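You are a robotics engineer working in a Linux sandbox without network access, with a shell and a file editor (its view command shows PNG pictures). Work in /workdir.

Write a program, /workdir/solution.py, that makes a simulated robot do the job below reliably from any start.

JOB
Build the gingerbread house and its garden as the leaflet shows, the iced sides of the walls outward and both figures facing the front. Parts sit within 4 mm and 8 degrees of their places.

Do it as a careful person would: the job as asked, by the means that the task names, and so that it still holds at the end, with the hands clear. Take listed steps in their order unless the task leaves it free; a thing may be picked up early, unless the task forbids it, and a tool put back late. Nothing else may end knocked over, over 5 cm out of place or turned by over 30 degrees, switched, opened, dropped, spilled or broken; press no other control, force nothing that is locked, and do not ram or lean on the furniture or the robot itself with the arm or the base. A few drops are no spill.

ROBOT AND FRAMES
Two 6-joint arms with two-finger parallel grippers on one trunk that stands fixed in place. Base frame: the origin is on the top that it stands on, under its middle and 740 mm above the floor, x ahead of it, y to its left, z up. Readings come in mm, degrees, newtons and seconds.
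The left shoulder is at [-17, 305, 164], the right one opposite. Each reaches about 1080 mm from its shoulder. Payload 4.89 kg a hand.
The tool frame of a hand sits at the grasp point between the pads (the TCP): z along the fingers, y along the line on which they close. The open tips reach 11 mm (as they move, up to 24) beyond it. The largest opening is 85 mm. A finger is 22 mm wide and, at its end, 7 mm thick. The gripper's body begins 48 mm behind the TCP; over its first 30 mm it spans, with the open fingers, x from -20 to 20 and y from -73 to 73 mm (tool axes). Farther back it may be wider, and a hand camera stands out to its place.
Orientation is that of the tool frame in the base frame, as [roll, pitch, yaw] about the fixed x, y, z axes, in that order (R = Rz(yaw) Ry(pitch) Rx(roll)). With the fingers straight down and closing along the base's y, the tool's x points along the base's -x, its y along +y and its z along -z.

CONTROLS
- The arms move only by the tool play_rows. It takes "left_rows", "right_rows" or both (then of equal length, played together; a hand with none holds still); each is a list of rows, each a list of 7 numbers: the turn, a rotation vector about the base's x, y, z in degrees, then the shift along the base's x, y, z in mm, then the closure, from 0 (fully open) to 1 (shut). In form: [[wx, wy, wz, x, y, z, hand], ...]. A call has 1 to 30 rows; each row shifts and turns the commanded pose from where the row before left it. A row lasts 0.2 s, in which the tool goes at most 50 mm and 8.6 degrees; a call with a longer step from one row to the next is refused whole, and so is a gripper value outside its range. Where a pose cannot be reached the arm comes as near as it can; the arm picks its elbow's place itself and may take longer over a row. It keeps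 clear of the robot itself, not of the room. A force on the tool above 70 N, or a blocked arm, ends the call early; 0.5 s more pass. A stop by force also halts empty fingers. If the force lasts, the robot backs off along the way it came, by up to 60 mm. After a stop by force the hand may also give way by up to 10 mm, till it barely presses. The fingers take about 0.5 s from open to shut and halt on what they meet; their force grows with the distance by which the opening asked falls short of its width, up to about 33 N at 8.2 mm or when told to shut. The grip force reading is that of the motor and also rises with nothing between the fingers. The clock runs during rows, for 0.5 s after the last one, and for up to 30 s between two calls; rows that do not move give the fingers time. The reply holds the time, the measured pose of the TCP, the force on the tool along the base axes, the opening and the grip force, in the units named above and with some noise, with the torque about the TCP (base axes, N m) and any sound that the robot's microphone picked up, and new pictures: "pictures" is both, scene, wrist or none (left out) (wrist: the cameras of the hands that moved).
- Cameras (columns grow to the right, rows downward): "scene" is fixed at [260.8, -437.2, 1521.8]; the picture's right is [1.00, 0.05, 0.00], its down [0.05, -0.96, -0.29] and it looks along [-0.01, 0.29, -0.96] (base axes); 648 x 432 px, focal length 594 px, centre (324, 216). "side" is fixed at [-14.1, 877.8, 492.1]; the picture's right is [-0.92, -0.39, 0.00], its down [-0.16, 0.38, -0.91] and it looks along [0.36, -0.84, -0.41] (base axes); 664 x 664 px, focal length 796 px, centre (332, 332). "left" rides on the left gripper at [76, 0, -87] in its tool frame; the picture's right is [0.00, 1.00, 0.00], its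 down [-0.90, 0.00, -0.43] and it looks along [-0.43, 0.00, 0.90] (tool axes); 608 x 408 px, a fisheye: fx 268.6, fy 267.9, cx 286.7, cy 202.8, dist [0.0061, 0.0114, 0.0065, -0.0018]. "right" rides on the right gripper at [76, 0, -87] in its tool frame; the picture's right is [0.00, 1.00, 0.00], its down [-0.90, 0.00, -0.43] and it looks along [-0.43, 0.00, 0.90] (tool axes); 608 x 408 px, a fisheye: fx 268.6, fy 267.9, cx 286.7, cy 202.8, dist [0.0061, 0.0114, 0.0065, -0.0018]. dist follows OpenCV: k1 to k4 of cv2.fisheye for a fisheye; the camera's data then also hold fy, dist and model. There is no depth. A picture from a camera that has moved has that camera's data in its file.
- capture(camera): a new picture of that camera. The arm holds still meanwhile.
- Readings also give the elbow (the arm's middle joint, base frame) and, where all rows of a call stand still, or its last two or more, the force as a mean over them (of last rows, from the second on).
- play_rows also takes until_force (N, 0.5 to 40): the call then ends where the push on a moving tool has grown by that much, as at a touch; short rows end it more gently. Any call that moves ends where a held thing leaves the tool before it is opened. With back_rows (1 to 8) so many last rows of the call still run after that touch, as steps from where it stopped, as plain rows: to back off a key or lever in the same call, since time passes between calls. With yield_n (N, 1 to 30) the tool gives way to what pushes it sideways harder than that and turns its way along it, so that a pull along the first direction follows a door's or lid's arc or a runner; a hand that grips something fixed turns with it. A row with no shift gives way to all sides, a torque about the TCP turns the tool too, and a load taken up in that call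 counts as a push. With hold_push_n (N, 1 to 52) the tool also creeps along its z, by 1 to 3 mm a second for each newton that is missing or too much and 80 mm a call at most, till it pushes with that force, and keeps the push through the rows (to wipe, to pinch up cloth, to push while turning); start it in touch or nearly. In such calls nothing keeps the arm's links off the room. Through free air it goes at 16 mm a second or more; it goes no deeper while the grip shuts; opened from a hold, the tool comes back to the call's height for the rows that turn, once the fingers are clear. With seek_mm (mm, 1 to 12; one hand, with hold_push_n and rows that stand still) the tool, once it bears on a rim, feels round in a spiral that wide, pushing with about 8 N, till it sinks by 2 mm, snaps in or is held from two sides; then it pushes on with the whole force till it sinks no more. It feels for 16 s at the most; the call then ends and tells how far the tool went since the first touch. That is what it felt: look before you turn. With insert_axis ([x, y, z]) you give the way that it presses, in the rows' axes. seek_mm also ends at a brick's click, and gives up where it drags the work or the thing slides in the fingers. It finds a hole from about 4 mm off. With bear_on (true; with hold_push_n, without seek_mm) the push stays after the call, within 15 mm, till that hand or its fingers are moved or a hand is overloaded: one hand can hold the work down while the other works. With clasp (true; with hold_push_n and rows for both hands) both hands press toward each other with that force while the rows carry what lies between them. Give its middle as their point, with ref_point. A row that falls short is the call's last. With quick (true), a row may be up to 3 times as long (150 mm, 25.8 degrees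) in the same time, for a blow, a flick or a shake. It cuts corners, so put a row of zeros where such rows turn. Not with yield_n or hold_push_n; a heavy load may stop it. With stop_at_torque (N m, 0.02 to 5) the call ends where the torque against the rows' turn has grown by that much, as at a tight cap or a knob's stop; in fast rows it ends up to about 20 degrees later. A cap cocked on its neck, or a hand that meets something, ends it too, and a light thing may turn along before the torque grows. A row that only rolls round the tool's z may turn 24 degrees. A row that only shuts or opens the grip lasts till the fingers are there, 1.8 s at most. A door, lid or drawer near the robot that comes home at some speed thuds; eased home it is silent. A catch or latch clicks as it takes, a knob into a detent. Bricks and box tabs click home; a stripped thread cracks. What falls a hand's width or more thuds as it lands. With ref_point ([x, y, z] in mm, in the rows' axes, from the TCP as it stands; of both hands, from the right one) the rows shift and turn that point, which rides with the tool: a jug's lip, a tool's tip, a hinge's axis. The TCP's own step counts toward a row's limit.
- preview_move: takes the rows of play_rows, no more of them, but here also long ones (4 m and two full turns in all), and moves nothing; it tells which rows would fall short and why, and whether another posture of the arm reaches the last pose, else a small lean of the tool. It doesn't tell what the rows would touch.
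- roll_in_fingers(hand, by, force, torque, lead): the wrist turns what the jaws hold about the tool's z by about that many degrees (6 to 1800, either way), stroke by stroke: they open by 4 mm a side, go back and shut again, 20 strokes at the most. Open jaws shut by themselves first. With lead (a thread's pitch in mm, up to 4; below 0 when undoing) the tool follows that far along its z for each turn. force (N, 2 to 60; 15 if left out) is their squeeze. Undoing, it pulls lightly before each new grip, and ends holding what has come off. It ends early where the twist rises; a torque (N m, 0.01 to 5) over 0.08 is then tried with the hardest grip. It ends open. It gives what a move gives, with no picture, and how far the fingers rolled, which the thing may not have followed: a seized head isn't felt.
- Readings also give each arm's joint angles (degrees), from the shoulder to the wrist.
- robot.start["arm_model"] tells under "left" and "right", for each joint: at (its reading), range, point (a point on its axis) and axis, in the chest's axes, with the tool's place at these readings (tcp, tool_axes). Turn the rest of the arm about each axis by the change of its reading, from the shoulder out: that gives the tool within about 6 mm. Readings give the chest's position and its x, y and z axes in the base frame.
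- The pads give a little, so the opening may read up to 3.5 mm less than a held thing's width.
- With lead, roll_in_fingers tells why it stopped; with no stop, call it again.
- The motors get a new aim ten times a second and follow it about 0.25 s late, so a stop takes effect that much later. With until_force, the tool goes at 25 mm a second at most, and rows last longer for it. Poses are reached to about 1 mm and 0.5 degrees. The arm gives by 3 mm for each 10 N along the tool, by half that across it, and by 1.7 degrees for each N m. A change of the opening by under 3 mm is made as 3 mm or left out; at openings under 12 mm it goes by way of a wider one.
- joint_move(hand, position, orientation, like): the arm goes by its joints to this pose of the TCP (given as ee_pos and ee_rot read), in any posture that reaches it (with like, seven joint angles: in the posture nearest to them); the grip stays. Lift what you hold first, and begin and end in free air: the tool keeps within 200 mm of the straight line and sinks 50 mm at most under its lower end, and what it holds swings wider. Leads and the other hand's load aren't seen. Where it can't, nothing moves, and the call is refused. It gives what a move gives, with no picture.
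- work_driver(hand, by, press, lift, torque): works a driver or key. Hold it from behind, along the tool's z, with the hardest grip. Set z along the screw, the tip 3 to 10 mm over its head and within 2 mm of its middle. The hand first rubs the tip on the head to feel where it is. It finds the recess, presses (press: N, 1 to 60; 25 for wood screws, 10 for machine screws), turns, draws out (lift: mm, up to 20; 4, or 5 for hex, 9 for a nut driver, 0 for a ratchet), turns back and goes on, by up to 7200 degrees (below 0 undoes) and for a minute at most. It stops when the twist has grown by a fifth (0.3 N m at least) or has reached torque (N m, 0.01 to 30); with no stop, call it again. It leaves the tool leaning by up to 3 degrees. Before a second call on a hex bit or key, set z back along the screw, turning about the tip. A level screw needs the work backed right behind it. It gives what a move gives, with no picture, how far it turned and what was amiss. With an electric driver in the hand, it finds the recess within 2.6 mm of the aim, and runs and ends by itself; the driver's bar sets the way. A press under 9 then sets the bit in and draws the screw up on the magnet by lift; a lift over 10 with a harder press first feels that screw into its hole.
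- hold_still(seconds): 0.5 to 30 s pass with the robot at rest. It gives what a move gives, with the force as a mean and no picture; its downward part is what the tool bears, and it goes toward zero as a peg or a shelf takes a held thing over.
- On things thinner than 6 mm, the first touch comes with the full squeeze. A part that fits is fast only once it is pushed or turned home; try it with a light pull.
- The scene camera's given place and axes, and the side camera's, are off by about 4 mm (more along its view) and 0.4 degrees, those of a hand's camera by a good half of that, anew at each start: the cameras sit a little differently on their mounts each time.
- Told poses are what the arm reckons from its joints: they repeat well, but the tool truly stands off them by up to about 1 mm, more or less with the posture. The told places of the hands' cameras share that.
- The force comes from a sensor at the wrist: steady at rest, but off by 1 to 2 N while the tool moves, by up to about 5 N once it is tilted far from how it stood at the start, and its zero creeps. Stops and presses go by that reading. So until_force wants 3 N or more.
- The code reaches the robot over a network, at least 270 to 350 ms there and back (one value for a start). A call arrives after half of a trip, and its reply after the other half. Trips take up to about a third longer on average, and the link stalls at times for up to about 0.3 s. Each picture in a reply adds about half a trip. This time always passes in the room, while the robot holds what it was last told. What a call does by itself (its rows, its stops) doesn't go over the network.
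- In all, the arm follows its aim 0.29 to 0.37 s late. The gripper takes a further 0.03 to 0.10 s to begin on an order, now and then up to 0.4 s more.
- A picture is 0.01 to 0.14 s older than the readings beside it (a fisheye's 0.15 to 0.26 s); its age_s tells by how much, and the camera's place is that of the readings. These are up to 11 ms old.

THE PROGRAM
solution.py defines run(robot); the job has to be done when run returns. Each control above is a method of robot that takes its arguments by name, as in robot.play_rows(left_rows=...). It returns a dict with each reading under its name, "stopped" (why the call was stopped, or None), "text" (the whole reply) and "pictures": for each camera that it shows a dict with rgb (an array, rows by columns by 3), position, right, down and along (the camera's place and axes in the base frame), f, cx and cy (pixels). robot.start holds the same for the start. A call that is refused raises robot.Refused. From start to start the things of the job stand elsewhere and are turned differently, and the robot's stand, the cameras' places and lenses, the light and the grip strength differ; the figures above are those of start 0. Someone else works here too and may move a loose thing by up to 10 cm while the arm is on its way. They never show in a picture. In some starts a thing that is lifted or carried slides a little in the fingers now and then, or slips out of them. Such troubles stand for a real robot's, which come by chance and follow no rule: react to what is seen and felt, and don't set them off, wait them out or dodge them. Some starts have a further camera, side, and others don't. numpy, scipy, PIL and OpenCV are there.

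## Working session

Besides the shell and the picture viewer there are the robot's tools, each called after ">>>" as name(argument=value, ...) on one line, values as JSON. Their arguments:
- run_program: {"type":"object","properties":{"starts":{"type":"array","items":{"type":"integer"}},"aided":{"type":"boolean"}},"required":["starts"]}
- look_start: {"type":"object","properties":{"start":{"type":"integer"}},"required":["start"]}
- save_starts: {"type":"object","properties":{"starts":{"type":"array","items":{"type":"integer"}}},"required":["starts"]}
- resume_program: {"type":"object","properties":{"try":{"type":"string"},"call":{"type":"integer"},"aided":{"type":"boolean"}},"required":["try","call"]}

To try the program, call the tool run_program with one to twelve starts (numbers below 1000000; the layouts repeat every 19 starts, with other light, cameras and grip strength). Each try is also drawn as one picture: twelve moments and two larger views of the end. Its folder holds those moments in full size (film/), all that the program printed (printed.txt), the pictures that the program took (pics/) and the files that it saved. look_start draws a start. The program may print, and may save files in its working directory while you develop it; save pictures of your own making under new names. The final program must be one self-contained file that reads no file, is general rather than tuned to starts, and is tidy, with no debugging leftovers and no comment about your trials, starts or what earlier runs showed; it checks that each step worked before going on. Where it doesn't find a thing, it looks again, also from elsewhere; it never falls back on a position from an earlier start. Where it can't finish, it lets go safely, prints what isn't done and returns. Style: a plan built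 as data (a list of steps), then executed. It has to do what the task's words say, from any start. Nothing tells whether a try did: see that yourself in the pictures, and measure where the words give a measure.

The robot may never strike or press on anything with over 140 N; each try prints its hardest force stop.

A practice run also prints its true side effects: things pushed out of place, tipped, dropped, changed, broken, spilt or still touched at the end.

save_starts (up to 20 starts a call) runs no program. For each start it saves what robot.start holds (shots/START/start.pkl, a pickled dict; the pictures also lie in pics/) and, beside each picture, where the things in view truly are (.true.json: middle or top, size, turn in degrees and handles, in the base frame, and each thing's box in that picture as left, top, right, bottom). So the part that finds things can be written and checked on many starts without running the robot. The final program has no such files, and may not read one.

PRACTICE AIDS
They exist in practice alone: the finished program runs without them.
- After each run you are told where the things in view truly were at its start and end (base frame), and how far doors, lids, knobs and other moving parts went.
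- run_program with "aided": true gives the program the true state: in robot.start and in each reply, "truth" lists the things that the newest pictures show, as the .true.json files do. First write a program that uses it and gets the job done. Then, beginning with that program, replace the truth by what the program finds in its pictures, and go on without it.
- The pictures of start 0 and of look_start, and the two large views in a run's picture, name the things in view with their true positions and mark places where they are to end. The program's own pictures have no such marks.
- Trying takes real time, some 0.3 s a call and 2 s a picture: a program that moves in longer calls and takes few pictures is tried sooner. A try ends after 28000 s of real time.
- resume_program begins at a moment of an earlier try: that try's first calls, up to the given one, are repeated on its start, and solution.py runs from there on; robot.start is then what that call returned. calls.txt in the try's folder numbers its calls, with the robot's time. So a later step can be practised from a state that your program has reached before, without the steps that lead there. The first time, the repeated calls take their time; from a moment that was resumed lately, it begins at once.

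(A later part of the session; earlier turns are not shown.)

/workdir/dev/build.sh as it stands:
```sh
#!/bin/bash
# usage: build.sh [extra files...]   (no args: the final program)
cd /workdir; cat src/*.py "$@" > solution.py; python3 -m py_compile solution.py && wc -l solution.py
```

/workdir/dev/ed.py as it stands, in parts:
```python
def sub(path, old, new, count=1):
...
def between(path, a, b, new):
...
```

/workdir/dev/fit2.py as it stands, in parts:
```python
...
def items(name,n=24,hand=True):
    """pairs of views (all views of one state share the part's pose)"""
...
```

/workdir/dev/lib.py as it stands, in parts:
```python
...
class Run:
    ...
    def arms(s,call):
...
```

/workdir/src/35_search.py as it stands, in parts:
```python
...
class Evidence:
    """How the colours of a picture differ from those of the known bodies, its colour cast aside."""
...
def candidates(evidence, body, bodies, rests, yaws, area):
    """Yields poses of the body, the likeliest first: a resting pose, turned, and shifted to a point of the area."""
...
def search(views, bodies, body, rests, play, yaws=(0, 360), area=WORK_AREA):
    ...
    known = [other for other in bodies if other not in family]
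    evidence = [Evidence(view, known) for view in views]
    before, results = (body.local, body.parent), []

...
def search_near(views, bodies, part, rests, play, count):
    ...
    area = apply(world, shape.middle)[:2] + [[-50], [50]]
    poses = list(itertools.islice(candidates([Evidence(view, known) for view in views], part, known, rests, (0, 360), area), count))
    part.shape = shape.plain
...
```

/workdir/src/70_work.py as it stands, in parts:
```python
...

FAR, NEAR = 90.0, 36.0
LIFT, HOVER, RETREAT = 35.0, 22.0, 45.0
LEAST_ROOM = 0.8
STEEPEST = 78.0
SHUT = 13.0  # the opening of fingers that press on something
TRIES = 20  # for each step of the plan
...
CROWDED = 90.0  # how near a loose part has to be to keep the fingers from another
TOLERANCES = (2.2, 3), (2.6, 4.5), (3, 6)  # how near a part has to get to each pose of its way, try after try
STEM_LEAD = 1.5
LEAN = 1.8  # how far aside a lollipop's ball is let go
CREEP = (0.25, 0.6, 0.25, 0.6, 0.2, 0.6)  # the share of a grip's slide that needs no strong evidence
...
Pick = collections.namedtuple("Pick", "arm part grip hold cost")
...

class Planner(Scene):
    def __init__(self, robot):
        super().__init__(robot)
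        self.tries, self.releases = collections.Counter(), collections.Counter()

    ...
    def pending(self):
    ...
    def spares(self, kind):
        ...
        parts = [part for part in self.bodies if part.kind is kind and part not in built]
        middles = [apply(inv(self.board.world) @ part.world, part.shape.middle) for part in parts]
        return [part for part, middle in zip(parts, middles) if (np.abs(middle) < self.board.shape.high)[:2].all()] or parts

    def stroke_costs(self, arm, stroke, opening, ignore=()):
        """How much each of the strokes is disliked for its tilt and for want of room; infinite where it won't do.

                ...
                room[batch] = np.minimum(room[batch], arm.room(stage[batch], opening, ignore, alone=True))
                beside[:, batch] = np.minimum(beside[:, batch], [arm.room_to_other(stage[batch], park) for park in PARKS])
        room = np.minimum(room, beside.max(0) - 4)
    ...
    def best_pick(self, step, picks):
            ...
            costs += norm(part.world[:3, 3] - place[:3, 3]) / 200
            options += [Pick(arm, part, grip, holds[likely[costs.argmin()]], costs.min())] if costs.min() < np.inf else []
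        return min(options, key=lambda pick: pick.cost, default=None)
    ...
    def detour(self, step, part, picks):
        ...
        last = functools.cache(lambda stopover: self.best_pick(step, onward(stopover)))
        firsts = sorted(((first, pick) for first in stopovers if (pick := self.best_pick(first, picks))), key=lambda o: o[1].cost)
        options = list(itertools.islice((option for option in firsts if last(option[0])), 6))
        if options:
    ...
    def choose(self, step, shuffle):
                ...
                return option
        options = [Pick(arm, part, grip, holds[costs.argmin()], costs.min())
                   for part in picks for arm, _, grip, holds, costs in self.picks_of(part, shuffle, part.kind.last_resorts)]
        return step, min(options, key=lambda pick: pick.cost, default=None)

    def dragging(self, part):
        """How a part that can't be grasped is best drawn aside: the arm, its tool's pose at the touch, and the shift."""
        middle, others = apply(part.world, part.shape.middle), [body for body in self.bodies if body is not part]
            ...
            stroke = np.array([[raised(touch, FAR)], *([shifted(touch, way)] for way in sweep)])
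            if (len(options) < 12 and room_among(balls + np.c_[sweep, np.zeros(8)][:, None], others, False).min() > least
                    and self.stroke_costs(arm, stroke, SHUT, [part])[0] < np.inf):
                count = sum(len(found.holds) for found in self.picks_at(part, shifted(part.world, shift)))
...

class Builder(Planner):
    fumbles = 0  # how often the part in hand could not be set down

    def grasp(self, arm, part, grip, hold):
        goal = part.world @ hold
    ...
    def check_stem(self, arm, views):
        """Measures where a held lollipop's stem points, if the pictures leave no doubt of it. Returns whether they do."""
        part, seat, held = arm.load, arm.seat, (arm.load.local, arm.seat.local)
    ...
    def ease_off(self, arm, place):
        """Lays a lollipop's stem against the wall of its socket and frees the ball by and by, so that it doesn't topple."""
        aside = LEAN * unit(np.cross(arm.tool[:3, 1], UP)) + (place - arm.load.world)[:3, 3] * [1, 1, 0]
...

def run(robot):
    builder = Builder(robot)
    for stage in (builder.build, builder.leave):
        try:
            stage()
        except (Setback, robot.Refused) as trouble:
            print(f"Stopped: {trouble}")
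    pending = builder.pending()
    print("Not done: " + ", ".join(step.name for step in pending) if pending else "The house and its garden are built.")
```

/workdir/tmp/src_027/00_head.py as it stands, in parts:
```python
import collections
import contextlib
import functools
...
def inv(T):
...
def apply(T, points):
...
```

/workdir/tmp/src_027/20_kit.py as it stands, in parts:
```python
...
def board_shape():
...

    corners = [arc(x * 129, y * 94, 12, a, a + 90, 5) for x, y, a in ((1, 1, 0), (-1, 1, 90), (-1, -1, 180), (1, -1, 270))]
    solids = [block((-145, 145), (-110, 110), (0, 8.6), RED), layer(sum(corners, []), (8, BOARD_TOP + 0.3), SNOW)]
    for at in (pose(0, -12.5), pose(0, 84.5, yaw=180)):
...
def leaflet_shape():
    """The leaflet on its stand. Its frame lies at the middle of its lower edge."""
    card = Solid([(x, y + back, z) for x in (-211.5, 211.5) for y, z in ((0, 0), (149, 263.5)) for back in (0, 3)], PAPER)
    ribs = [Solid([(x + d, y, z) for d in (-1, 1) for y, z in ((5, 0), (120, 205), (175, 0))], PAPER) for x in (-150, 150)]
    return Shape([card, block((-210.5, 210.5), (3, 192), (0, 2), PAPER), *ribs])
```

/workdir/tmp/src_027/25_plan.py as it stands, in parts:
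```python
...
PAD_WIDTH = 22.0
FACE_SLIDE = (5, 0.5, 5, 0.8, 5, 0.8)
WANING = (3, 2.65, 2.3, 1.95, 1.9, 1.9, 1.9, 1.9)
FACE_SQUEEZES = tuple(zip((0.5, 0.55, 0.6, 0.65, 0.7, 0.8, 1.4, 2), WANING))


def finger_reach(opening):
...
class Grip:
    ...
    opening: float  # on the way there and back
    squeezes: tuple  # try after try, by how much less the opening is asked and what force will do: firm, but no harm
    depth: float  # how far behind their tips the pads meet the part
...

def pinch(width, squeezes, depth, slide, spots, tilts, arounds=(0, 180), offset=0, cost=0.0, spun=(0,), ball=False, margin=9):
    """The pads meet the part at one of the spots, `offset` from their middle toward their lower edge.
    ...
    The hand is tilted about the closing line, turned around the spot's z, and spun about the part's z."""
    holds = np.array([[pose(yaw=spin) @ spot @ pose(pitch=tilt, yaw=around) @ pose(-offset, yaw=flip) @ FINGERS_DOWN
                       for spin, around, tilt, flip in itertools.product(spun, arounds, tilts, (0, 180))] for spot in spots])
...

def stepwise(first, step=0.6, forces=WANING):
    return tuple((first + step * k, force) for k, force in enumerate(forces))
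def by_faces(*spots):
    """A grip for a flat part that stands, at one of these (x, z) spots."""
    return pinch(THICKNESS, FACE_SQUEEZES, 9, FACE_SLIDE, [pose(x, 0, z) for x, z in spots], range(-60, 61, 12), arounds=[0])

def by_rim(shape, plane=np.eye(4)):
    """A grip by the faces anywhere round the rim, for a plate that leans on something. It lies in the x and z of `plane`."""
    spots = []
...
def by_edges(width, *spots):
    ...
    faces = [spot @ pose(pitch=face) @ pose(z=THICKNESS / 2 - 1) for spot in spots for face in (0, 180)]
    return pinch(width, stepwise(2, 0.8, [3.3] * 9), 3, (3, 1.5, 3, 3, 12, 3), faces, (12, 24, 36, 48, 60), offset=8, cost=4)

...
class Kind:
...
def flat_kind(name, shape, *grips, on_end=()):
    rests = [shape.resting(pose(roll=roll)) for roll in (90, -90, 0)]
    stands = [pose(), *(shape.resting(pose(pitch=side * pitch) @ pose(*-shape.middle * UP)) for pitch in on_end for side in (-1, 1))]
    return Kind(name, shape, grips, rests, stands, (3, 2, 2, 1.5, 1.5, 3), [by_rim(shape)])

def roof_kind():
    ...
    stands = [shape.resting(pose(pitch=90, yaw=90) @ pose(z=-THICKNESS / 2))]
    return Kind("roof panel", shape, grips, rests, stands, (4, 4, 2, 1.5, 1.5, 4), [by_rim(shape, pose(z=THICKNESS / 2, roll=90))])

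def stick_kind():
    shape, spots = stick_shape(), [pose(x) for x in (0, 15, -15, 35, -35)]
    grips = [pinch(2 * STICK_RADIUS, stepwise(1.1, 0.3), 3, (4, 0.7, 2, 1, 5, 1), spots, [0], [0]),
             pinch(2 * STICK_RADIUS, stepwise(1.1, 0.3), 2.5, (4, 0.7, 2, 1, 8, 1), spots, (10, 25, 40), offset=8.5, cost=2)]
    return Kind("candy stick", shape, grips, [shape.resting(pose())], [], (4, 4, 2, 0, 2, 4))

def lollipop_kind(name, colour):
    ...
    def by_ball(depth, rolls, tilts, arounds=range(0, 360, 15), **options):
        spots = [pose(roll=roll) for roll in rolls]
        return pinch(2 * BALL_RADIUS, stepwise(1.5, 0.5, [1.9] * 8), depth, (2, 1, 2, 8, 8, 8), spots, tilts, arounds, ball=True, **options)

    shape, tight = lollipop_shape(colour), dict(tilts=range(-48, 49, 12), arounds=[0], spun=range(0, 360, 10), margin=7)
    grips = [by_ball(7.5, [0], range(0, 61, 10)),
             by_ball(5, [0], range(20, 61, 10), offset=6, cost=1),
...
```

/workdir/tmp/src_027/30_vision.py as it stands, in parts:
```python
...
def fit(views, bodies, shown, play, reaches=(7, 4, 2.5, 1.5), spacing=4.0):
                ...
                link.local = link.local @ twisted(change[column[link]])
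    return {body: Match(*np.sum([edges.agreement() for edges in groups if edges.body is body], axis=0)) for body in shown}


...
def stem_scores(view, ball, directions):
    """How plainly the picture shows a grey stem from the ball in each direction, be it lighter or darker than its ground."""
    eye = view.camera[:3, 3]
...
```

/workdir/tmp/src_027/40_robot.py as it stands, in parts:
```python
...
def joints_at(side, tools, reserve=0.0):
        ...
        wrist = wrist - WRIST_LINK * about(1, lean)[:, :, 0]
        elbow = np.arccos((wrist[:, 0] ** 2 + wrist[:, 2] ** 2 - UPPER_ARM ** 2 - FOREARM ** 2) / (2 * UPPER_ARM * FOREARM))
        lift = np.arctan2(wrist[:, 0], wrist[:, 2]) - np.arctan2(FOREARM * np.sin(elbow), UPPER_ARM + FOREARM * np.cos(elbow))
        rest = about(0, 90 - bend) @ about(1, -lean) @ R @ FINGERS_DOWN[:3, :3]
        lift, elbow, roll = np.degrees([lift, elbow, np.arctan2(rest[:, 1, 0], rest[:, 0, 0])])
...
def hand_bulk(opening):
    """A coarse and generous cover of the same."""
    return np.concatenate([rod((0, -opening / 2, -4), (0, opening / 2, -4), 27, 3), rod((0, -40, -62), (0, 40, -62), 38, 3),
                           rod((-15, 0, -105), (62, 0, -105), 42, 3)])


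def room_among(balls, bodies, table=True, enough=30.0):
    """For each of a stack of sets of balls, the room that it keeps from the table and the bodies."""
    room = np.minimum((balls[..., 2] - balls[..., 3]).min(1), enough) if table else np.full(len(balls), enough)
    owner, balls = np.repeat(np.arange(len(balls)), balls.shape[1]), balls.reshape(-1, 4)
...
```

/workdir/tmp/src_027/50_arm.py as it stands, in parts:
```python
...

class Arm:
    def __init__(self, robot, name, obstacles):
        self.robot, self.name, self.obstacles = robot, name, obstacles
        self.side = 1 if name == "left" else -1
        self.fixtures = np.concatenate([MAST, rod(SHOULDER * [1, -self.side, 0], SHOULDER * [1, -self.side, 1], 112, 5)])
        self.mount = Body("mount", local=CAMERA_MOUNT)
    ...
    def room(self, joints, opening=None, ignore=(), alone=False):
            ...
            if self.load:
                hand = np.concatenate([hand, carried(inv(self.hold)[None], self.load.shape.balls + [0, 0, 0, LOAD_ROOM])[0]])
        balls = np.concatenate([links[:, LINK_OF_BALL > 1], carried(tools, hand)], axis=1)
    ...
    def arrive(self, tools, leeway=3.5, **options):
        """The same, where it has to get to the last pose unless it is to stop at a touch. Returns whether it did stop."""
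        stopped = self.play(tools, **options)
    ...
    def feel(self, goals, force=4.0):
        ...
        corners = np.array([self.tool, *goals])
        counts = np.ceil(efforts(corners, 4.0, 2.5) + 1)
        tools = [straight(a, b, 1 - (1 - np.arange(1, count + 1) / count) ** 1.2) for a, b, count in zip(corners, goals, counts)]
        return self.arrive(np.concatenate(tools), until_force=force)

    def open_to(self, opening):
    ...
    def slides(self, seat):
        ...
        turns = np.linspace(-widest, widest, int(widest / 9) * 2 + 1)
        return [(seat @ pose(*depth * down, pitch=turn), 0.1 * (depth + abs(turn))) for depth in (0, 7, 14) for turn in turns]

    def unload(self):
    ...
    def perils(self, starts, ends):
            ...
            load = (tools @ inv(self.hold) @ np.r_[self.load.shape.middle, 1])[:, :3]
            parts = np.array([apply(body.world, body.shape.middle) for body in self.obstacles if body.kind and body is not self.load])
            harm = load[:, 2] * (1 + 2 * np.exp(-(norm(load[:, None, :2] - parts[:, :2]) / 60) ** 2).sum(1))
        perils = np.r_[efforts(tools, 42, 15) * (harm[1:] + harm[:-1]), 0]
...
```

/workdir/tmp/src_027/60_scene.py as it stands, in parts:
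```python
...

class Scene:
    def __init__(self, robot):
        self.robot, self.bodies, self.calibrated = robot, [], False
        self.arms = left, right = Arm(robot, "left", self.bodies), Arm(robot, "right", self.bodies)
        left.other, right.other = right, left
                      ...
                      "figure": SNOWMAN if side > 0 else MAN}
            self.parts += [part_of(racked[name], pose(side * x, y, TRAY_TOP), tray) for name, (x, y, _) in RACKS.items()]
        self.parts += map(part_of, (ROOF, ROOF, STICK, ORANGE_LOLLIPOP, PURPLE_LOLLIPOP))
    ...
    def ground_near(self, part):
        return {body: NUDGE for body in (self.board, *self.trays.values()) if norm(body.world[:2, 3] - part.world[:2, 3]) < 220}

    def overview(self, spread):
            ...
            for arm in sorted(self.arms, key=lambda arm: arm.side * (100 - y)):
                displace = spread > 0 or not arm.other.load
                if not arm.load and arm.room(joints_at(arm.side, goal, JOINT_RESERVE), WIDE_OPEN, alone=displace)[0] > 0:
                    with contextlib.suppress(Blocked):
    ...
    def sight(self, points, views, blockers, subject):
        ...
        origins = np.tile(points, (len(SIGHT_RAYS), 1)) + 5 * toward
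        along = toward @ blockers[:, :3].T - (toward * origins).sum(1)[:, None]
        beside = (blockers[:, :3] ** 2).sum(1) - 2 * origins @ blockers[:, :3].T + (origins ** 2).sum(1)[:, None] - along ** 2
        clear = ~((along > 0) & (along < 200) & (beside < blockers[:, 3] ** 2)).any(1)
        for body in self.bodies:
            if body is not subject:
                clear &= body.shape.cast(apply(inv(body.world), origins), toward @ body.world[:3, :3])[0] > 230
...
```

```bash
cd /workdir; export OMP_NUM_THREADS=1; cp -r src tmp/src_pre; cat > tmp/e.py <<'E'
exec(open('/workdir/dev/ed.py').read())
H,K,P,V,S,R,A,C,W=('src/'+n for n in ('00_head.py','20_kit.py','25_plan.py','30_vision.py','35_search.py','40_robot.py','50_arm.py','60_scene.py','70_work.py'))
sub(H,'''import collections
import contextlib''','''"""Builds the gingerbread house and its garden.

PLAN lists the steps of the leaflet, each with a kind of part, its place on the board and its way there. The program
keeps a model of all that stands on the table and fits it to the pictures of the hands' cameras. For each step it
picks the arm and the grip that suit both the part and its place, measures how the part sits in the fingers, sets it
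down by sight and touch, and looks at the outcome. After a setback it surveys the table anew and goes on from there.
"""
import collections
import contextlib''')
sub(K,'''    corners = [arc(x * 129, y * 94, 12, a, a + 90, 5) for x, y, a in ((1, 1, 0), (-1, 1, 90), (-1, -1, 180), (1, -1, 270))]
''','''    quarters = (1, 1, 0), (-1, 1, 90), (-1, -1, 180), (1, -1, 270)
    corners = [arc(x * 129, y * 94, 12, first, first + 90, 5) for x, y, first in quarters]
''')
between(K,'''    card = Solid(''','''    return Shape([card''','''    slope, rib = ((0, 0), (149, 263.5)), ((5, 0), (120, 205), (175, 0))
    card = Solid([(x, y + back, z) for x in (-211.5, 211.5) for y, z in slope for back in (0, 3)], PAPER)
    ribs = [Solid([(x + d, y, z) for d in (-1, 1) for y, z in rib], PAPER) for x in (-150, 150)]
''')
sub(P,'''def pinch(width, squeezes, depth, slide, spots, tilts, arounds=(0, 180), offset=0, cost=0.0, spun=(0,), ball=False, margin=9):''',
'''def pinch(width, squeezes, depth, slide, spots, tilts, arounds=(0, 180), spun=(0,), offset=0, cost=0.0, margin=9,
          ball=False):''')
between(P,'''    holds = np.array([[pose(yaw=spin)''','''def stepwise''','''    turns = list(itertools.product(spun, arounds, tilts, (0, 180)))
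    holds = [pose(yaw=spin) @ spot @ pose(pitch=tilt, yaw=around) @ pose(-offset, yaw=flip) @ FINGERS_DOWN
             for spot in spots for spin, around, tilt, flip in turns]
    holds = backed(np.array(holds), finger_reach(width) - depth)
    costs = cost + np.repeat(0.3 * np.arange(len(spots)), len(turns))
    return Grip(width, width + margin, squeezes, depth, slide, holds, costs, ball)


''')
sub(P,'''    return pinch(THICKNESS, FACE_SQUEEZES, 9, FACE_SLIDE, [pose(x, 0, z) for x, z in spots], range(-60, 61, 12), arounds=[0])''',
'''    spots = [pose(x, 0, z) for x, z in spots]
    return pinch(THICKNESS, FACE_SQUEEZES, 9, FACE_SLIDE, spots, range(-60, 61, 12), arounds=[0])''')
sub(P,'''"""A grip by the faces anywhere round the rim, for a plate that leans on something. It lies in the x and z of `plane`."""''',
'''"""A grip by the faces anywhere round the rim, for a leaning plate that lies in the x and z of `plane`."""''')
sub(P,'''    return pinch(width, stepwise(2, 0.8, [3.3] * 9), 3, (3, 1.5, 3, 3, 12, 3), faces, (12, 24, 36, 48, 60), offset=8, cost=4)''',
'''    return pinch(width, stepwise(2, 0.8, [3.3] * 9), 3, EDGE_SLIDE, faces, range(12, 61, 12), offset=8, cost=4)''')
sub(P,'''FACE_SLIDE = (5, 0.5, 5, 0.8, 5, 0.8)
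WANING = (3, 2.65, 2.3, 1.95, 1.9, 1.9, 1.9, 1.9)
''','''FACE_SLIDE = (5, 0.5, 5, 0.8, 5, 0.8)
EDGE_SLIDE = (3, 1.5, 3, 3, 12, 3)
BALL_SLIDE = (2, 1, 2, 8, 8, 8)
WANING = (3, 2.65, 2.3, 1.95, 1.9, 1.9, 1.9, 1.9)  # the grip force that will do, squeeze after squeeze
''')
sub(P,'''    squeezes: tuple  # try after try, by how much less the opening is asked and what force will do: firm, but no harm''',
'''    squeezes: tuple  # one after another, how far under the width the opening is asked, and what force will do''')
sub(P,'''    stands = [pose(), *(shape.resting(pose(pitch=side * pitch) @ pose(*-shape.middle * UP)) for pitch in on_end for side in (-1, 1))]
''','''    upended = [pose(pitch=side * pitch) @ pose(*-shape.middle * UP) for pitch in on_end for side in (-1, 1)]
    stands = [pose(), *map(shape.resting, upended)]
''')
sub(P,'''    return Kind("roof panel", shape, grips, rests, stands, (4, 4, 2, 1.5, 1.5, 4), [by_rim(shape, pose(z=THICKNESS / 2, roll=90))])''',
'''    rim = by_rim(shape, pose(z=THICKNESS / 2, roll=90))
    return Kind("roof panel", shape, grips, rests, stands, (4, 4, 2, 1.5, 1.5, 4), [rim])''')
between(P,'''    grips = [pinch(2 * STICK_RADIUS''','''    return Kind("candy''','''    width, squeezes = 2 * STICK_RADIUS, stepwise(1.1, 0.3)
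    grips = [pinch(width, squeezes, 3, (4, 0.7, 2, 1, 5, 1), spots, [0], [0]),
             pinch(width, squeezes, 2.5, (4, 0.7, 2, 1, 8, 1), spots, (10, 25, 40), offset=8.5, cost=2)]
''')
between(P,'''        spots = [pose(roll=roll) for roll in rolls]''','''
    shape, tight''','''        spots, squeezes = [pose(roll=roll) for roll in rolls], stepwise(1.5, 0.5, [1.9] * 8)
        return pinch(2 * BALL_RADIUS, squeezes, depth, BALL_SLIDE, spots, tilts, arounds, ball=True, **options)
''')
sub(V,'''    return {body: Match(*np.sum([edges.agreement() for edges in groups if edges.body is body], axis=0)) for body in shown}''',
'''    return {body: Match(*np.sum([edges.agreement() for edges in groups if edges.body is body], axis=0))
            for body in shown}''')
sub(V,'''"""How plainly the picture shows a grey stem from the ball in each direction, be it lighter or darker than its ground."""''',
'''"""How plainly the picture shows a grey stem from the ball in each direction, on a light or a dark ground."""''')
sub(S,'''    poses = list(itertools.islice(candidates([Evidence(view, known) for view in views], part, known, rests, (0, 360), area), count))''',
'''    evidence = [Evidence(view, known) for view in views]
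    poses = list(itertools.islice(candidates(evidence, part, known, rests, (0, 360), area), count))''')
between(R,'''        elbow = np.arccos(''','''        rest = about(''','''        ahead, _, above = wrist.T
        elbow = np.arccos((ahead ** 2 + above ** 2 - UPPER_ARM ** 2 - FOREARM ** 2) / (2 * UPPER_ARM * FOREARM))
        lift = np.arctan2(ahead, above) - np.arctan2(FOREARM * np.sin(elbow), UPPER_ARM + FOREARM * np.cos(elbow))
''')
between(R,'''    return np.concatenate([rod((0, -opening / 2, -4)''','''

def room_among''','''    return np.concatenate([rod((0, -opening / 2, -4), (0, opening / 2, -4), 27, 3),
                           rod((0, -40, -62), (0, 40, -62), 38, 3), rod((-15, 0, -105), (62, 0, -105), 42, 3)])
''')
sub(A,'''        self.fixtures = np.concatenate([MAST, rod(SHOULDER * [1, -self.side, 0], SHOULDER * [1, -self.side, 1], 112, 5)])''',
'''        other_foot = rod(SHOULDER * [1, -self.side, 0], SHOULDER * [1, -self.side, 1], 112, 5)
        self.fixtures = np.concatenate([MAST, other_foot])''')
sub(A,'''                hand = np.concatenate([hand, carried(inv(self.hold)[None], self.load.shape.balls + [0, 0, 0, LOAD_ROOM])[0]])''',
'''                load = carried(inv(self.hold)[None], self.load.shape.balls + [0, 0, 0, LOAD_ROOM])[0]
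                hand = np.concatenate([hand, load])''')
sub(A,'''"""The same, where it has to get to the last pose unless it is to stop at a touch. Returns whether it did stop."""''',
'''"""The same, where it has to get to the last pose unless it is to stop at a touch. Returns whether it did."""''')
between(A,'''        counts = np.ceil(efforts(corners, 4.0''','''        return self.arrive(np.concatenate(tools)''','''        counts = np.ceil(efforts(corners, 4.0, 2.5) + 1)
        slowing = [1 - (1 - np.arange(1, count + 1) / count) ** 1.2 for count in counts]
        tools = list(map(straight, corners, goals, slowing))
''')
sub(A,'''        return [(seat @ pose(*depth * down, pitch=turn), 0.1 * (depth + abs(turn))) for depth in (0, 7, 14) for turn in turns]''',
'''        return [(seat @ pose(*depth * down, pitch=turn), 0.1 * (depth + abs(turn)))
                for depth in (0, 7, 14) for turn in turns]''')
sub(A,'''            parts = np.array([apply(body.world, body.shape.middle) for body in self.obstacles if body.kind and body is not self.load])''',
'''            parts = np.array([apply(body.world, body.shape.middle) for body in self.obstacles
                              if body.kind and body is not self.load])''')
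sub(C,'''            self.parts += [part_of(racked[name], pose(side * x, y, TRAY_TOP), tray) for name, (x, y, _) in RACKS.items()]''',
'''            for name, (x, y, _) in RACKS.items():
                self.parts.append(part_of(racked[name], pose(side * x, y, TRAY_TOP), tray))''')
sub(C,'''        return {body: NUDGE for body in (self.board, *self.trays.values()) if norm(body.world[:2, 3] - part.world[:2, 3]) < 220}''',
'''        grounds = self.board, *self.trays.values()
        return {ground: NUDGE for ground in grounds if norm((ground.world - part.world)[:2, 3]) < 220}''')
sub(C,'''                displace = spread > 0 or not arm.other.load
                if not arm.load and arm.room(joints_at(arm.side, goal, JOINT_RESERVE), WIDE_OPEN, alone=displace)[0] > 0:''',
'''                joints, displace = joints_at(arm.side, goal, JOINT_RESERVE), spread > 0 or not arm.other.load
                if not arm.load and arm.room(joints, WIDE_OPEN, alone=displace)[0] > 0:''')
between(C,'''        along = toward @ blockers''','''        for body in self.bodies:
            if body is not subject''','''        centres, radii = blockers[:, :3], blockers[:, 3]
        along = toward @ centres.T - (toward * origins).sum(1)[:, None]
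        beside = (centres ** 2).sum(1) - 2 * origins @ centres.T + (origins ** 2).sum(1)[:, None] - along ** 2
        clear = ~((along > 0) & (along < 200) & (beside < radii ** 2)).any(1)
''')
between(W,'''        middles = [apply(inv(self.board.world)''','''
    def stroke_costs''','''        middles = {part: apply(inv(self.board.world) @ part.world, part.shape.middle) for part in parts}
        return [part for part in parts if (np.abs(middles[part]) < self.board.shape.high)[:2].all()] or parts
''')
sub(W,'''                beside[:, batch] = np.minimum(beside[:, batch], [arm.room_to_other(stage[batch], park) for park in PARKS])''',
'''                parked = [arm.room_to_other(stage[batch], park) for park in PARKS]
                beside[:, batch] = np.minimum(beside[:, batch], parked)''')
sub(W,'''            options += [Pick(arm, part, grip, holds[likely[costs.argmin()]], costs.min())] if costs.min() < np.inf else []''',
'''            if costs.min() < np.inf:
                options.append(Pick(arm, part, grip, holds[likely[costs.argmin()]], costs.min()))''')
sub(W,'''        firsts = sorted(((first, pick) for first in stopovers if (pick := self.best_pick(first, picks))), key=lambda o: o[1].cost)
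''','''        firsts = [(first, pick) for first in stopovers if (pick := self.best_pick(first, picks))]
        firsts.sort(key=lambda option: option[1].cost)
''')
between(W,'''        options = [Pick(arm, part, grip, holds[costs.argmin()], costs.min())
''','''        return step, min(options''','''        picks = [found for part in picks for found in self.picks_of(part, shuffle, part.kind.last_resorts)]
        options = [Pick(arm, part, grip, holds[costs.argmin()], costs.min()) for arm, part, grip, holds, costs in picks]
''')
sub(W,'''"""How a part that can't be grasped is best drawn aside: the arm, its tool's pose at the touch, and the shift."""''',
'''"""How a part that can't be grasped is best drawn aside: the arm, its pose at the touch, and the shift."""''')
sub(W,'''            if (len(options) < 12 and room_among(balls + np.c_[sweep, np.zeros(8)][:, None], others, False).min() > least
''','''            swept = balls + np.c_[sweep, np.zeros(8)][:, None]
            if (len(options) < 12 and room_among(swept, others, False).min() > least
''')
sub(W,'''"""Measures where a held lollipop's stem points, if the pictures leave no doubt of it. Returns whether they do."""''',
'''"""Measures where a held lollipop's stem points, if the pictures leave no doubt. Returns whether they do."""''')
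sub(W,'''"""Lays a lollipop's stem against the wall of its socket and frees the ball by and by, so that it doesn't topple."""''',
'''"""Lays a lollipop's stem against the wall of its socket and frees the ball by and by, lest it topple."""''')
sub(W,'''TOLERANCES = (2.2, 3), (2.6, 4.5), (3, 6)  # how near a part has to get to each pose of its way, try after try
STEM_LEAD = 1.5
''','''TOLERANCES = (2.2, 3), (2.6, 4.5), (3, 6)  # how near a part has to get to each pose of its way, push after push
STEM_LEAD = 1.5  # by how much the direction of a stem has to score over any other
''')
sub(W,'''FAR, NEAR = 90.0, 36.0
''','''FAR, NEAR = 90.0, 36.0  # how far before a grasp the hand stops to look
''')
sub(W,'''STEEPEST = 78.0
''','''STEEPEST = 78.0  # the greatest tilt of a hand
''')
between(W,'''def run(robot):''',None,'''def run(robot):
    builder = Builder(robot)
    for stage in (builder.build, builder.leave):
        try:
            stage()
        except Exception as trouble:  # whatever it is, the hands still have to let go and get clear
            print(f"Stopped: {trouble!r}")
    missing = ", ".join(step.name for step in builder.pending())
    print(f"Not done: {missing}" if missing else "The house and its garden are built.")
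''')
sub(W,'''class Planner(Scene):
''','''class Planner(Scene):
    """Works out from the model which step is next, and by which arm, grip and detour it can be taken."""

''')
sub(W,'''class Builder(Planner):
''','''class Builder(Planner):
    """Takes the steps and checks each of them."""

''')
sub(C,'''class Scene:
''','''class Scene:
    """The model of the table. `bodies` are the things whose places are known; `unsure` parts want a closer look."""

''')
sub(A,'''class Arm:
''','''class Arm:
    """One of the two arms. It keeps clear of the `obstacles`, the other arm and the rest of the robot."""

''')
E
python tmp/e.py; for f in src/*.py; do awk -v f=$f 'length>120{print f":"NR": "length}' $f; done; dev/build.sh; cat > tmp/cmp.py <<'E'
import glob,numpy as np
def load(d):
    g={'__name__':'__main__'}; exec(''.join(open(f).read() for f in sorted(glob.glob(d+'/*.py'))),g); return g
a,b=load('/workdir/tmp/src_pre'),load('/workdir/src')
for s,t in zip(a['PLAN'],b['PLAN']):
    assert np.allclose(s.place,t.place) and np.allclose(s.kind.stands,t.kind.stands)
    for g,h in zip([*s.kind.grips,*s.kind.last_resorts],[*t.kind.grips,*t.kind.last_resorts]):
        for k in vars(g): assert np.allclose(getattr(g,k),getattr(h,k)),k
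for n in('board_shape','leaflet_shape'): assert np.allclose(a[n]().ends,b[n]().ends)
T=a['VANTAGE_TOOLS']+0; T[:,:3,3]+=[300,50,30]; assert np.allclose(a['joints_at'](1,T),b['joints_at'](1,T),equal_nan=True); assert np.allclose(a['hand_bulk'](30),b['hand_bulk'](30)); print('same')
E
python tmp/cmp.py; (python dev/fake.py 18 > tmp/f1.txt 2>&1 & python dev/fake.py 7 > tmp/f2.txt 2>&1; wait); cat tmp/f1.txt tmp/f2.txt
```

```text
2357 solution.py
same
The house and its garden are built.
18 sim 920s cpu 71 gabl:L0>0 gabl:R0>0 wall:L0>0 wall:R0>0 roof:R0>40 roof:R0>40 cand:R0>0 fork:L0>0 fork:R0>0 poin:L0>0 poin:R0>0 ging:L12>12 snow:R12>12 oran/1:L50>36 purp/1:L20 (NOVIEW) (NOVIEW)>67 fenc:L0>0 fenc:R12>12
The house and its garden are built.
7 sim 962s cpu 59 gabl:L0>0 gabl:R0>0 wall:L0>0 wall:R0>0 roof:R0>40 roof:R0>40 cand:R0>0 fork:L0>0 fork:R0>0 poin:L0>0 poin:R0>0 ging:L12>12 snow:R12>12 fenc/2:L24>24* oran/2:L48>46 purp/3:R10>75 fenc:L0>0 fenc:R0>0
```

```bash
cd /workdir; rm -rf tmp/src_028; cp -r src tmp/src_028; dev/build.sh dev/rec.py; df -h /workdir | tail -1
```

```text
2446 solution.py
/dev/vda        252G   11G   71G  13% /
```

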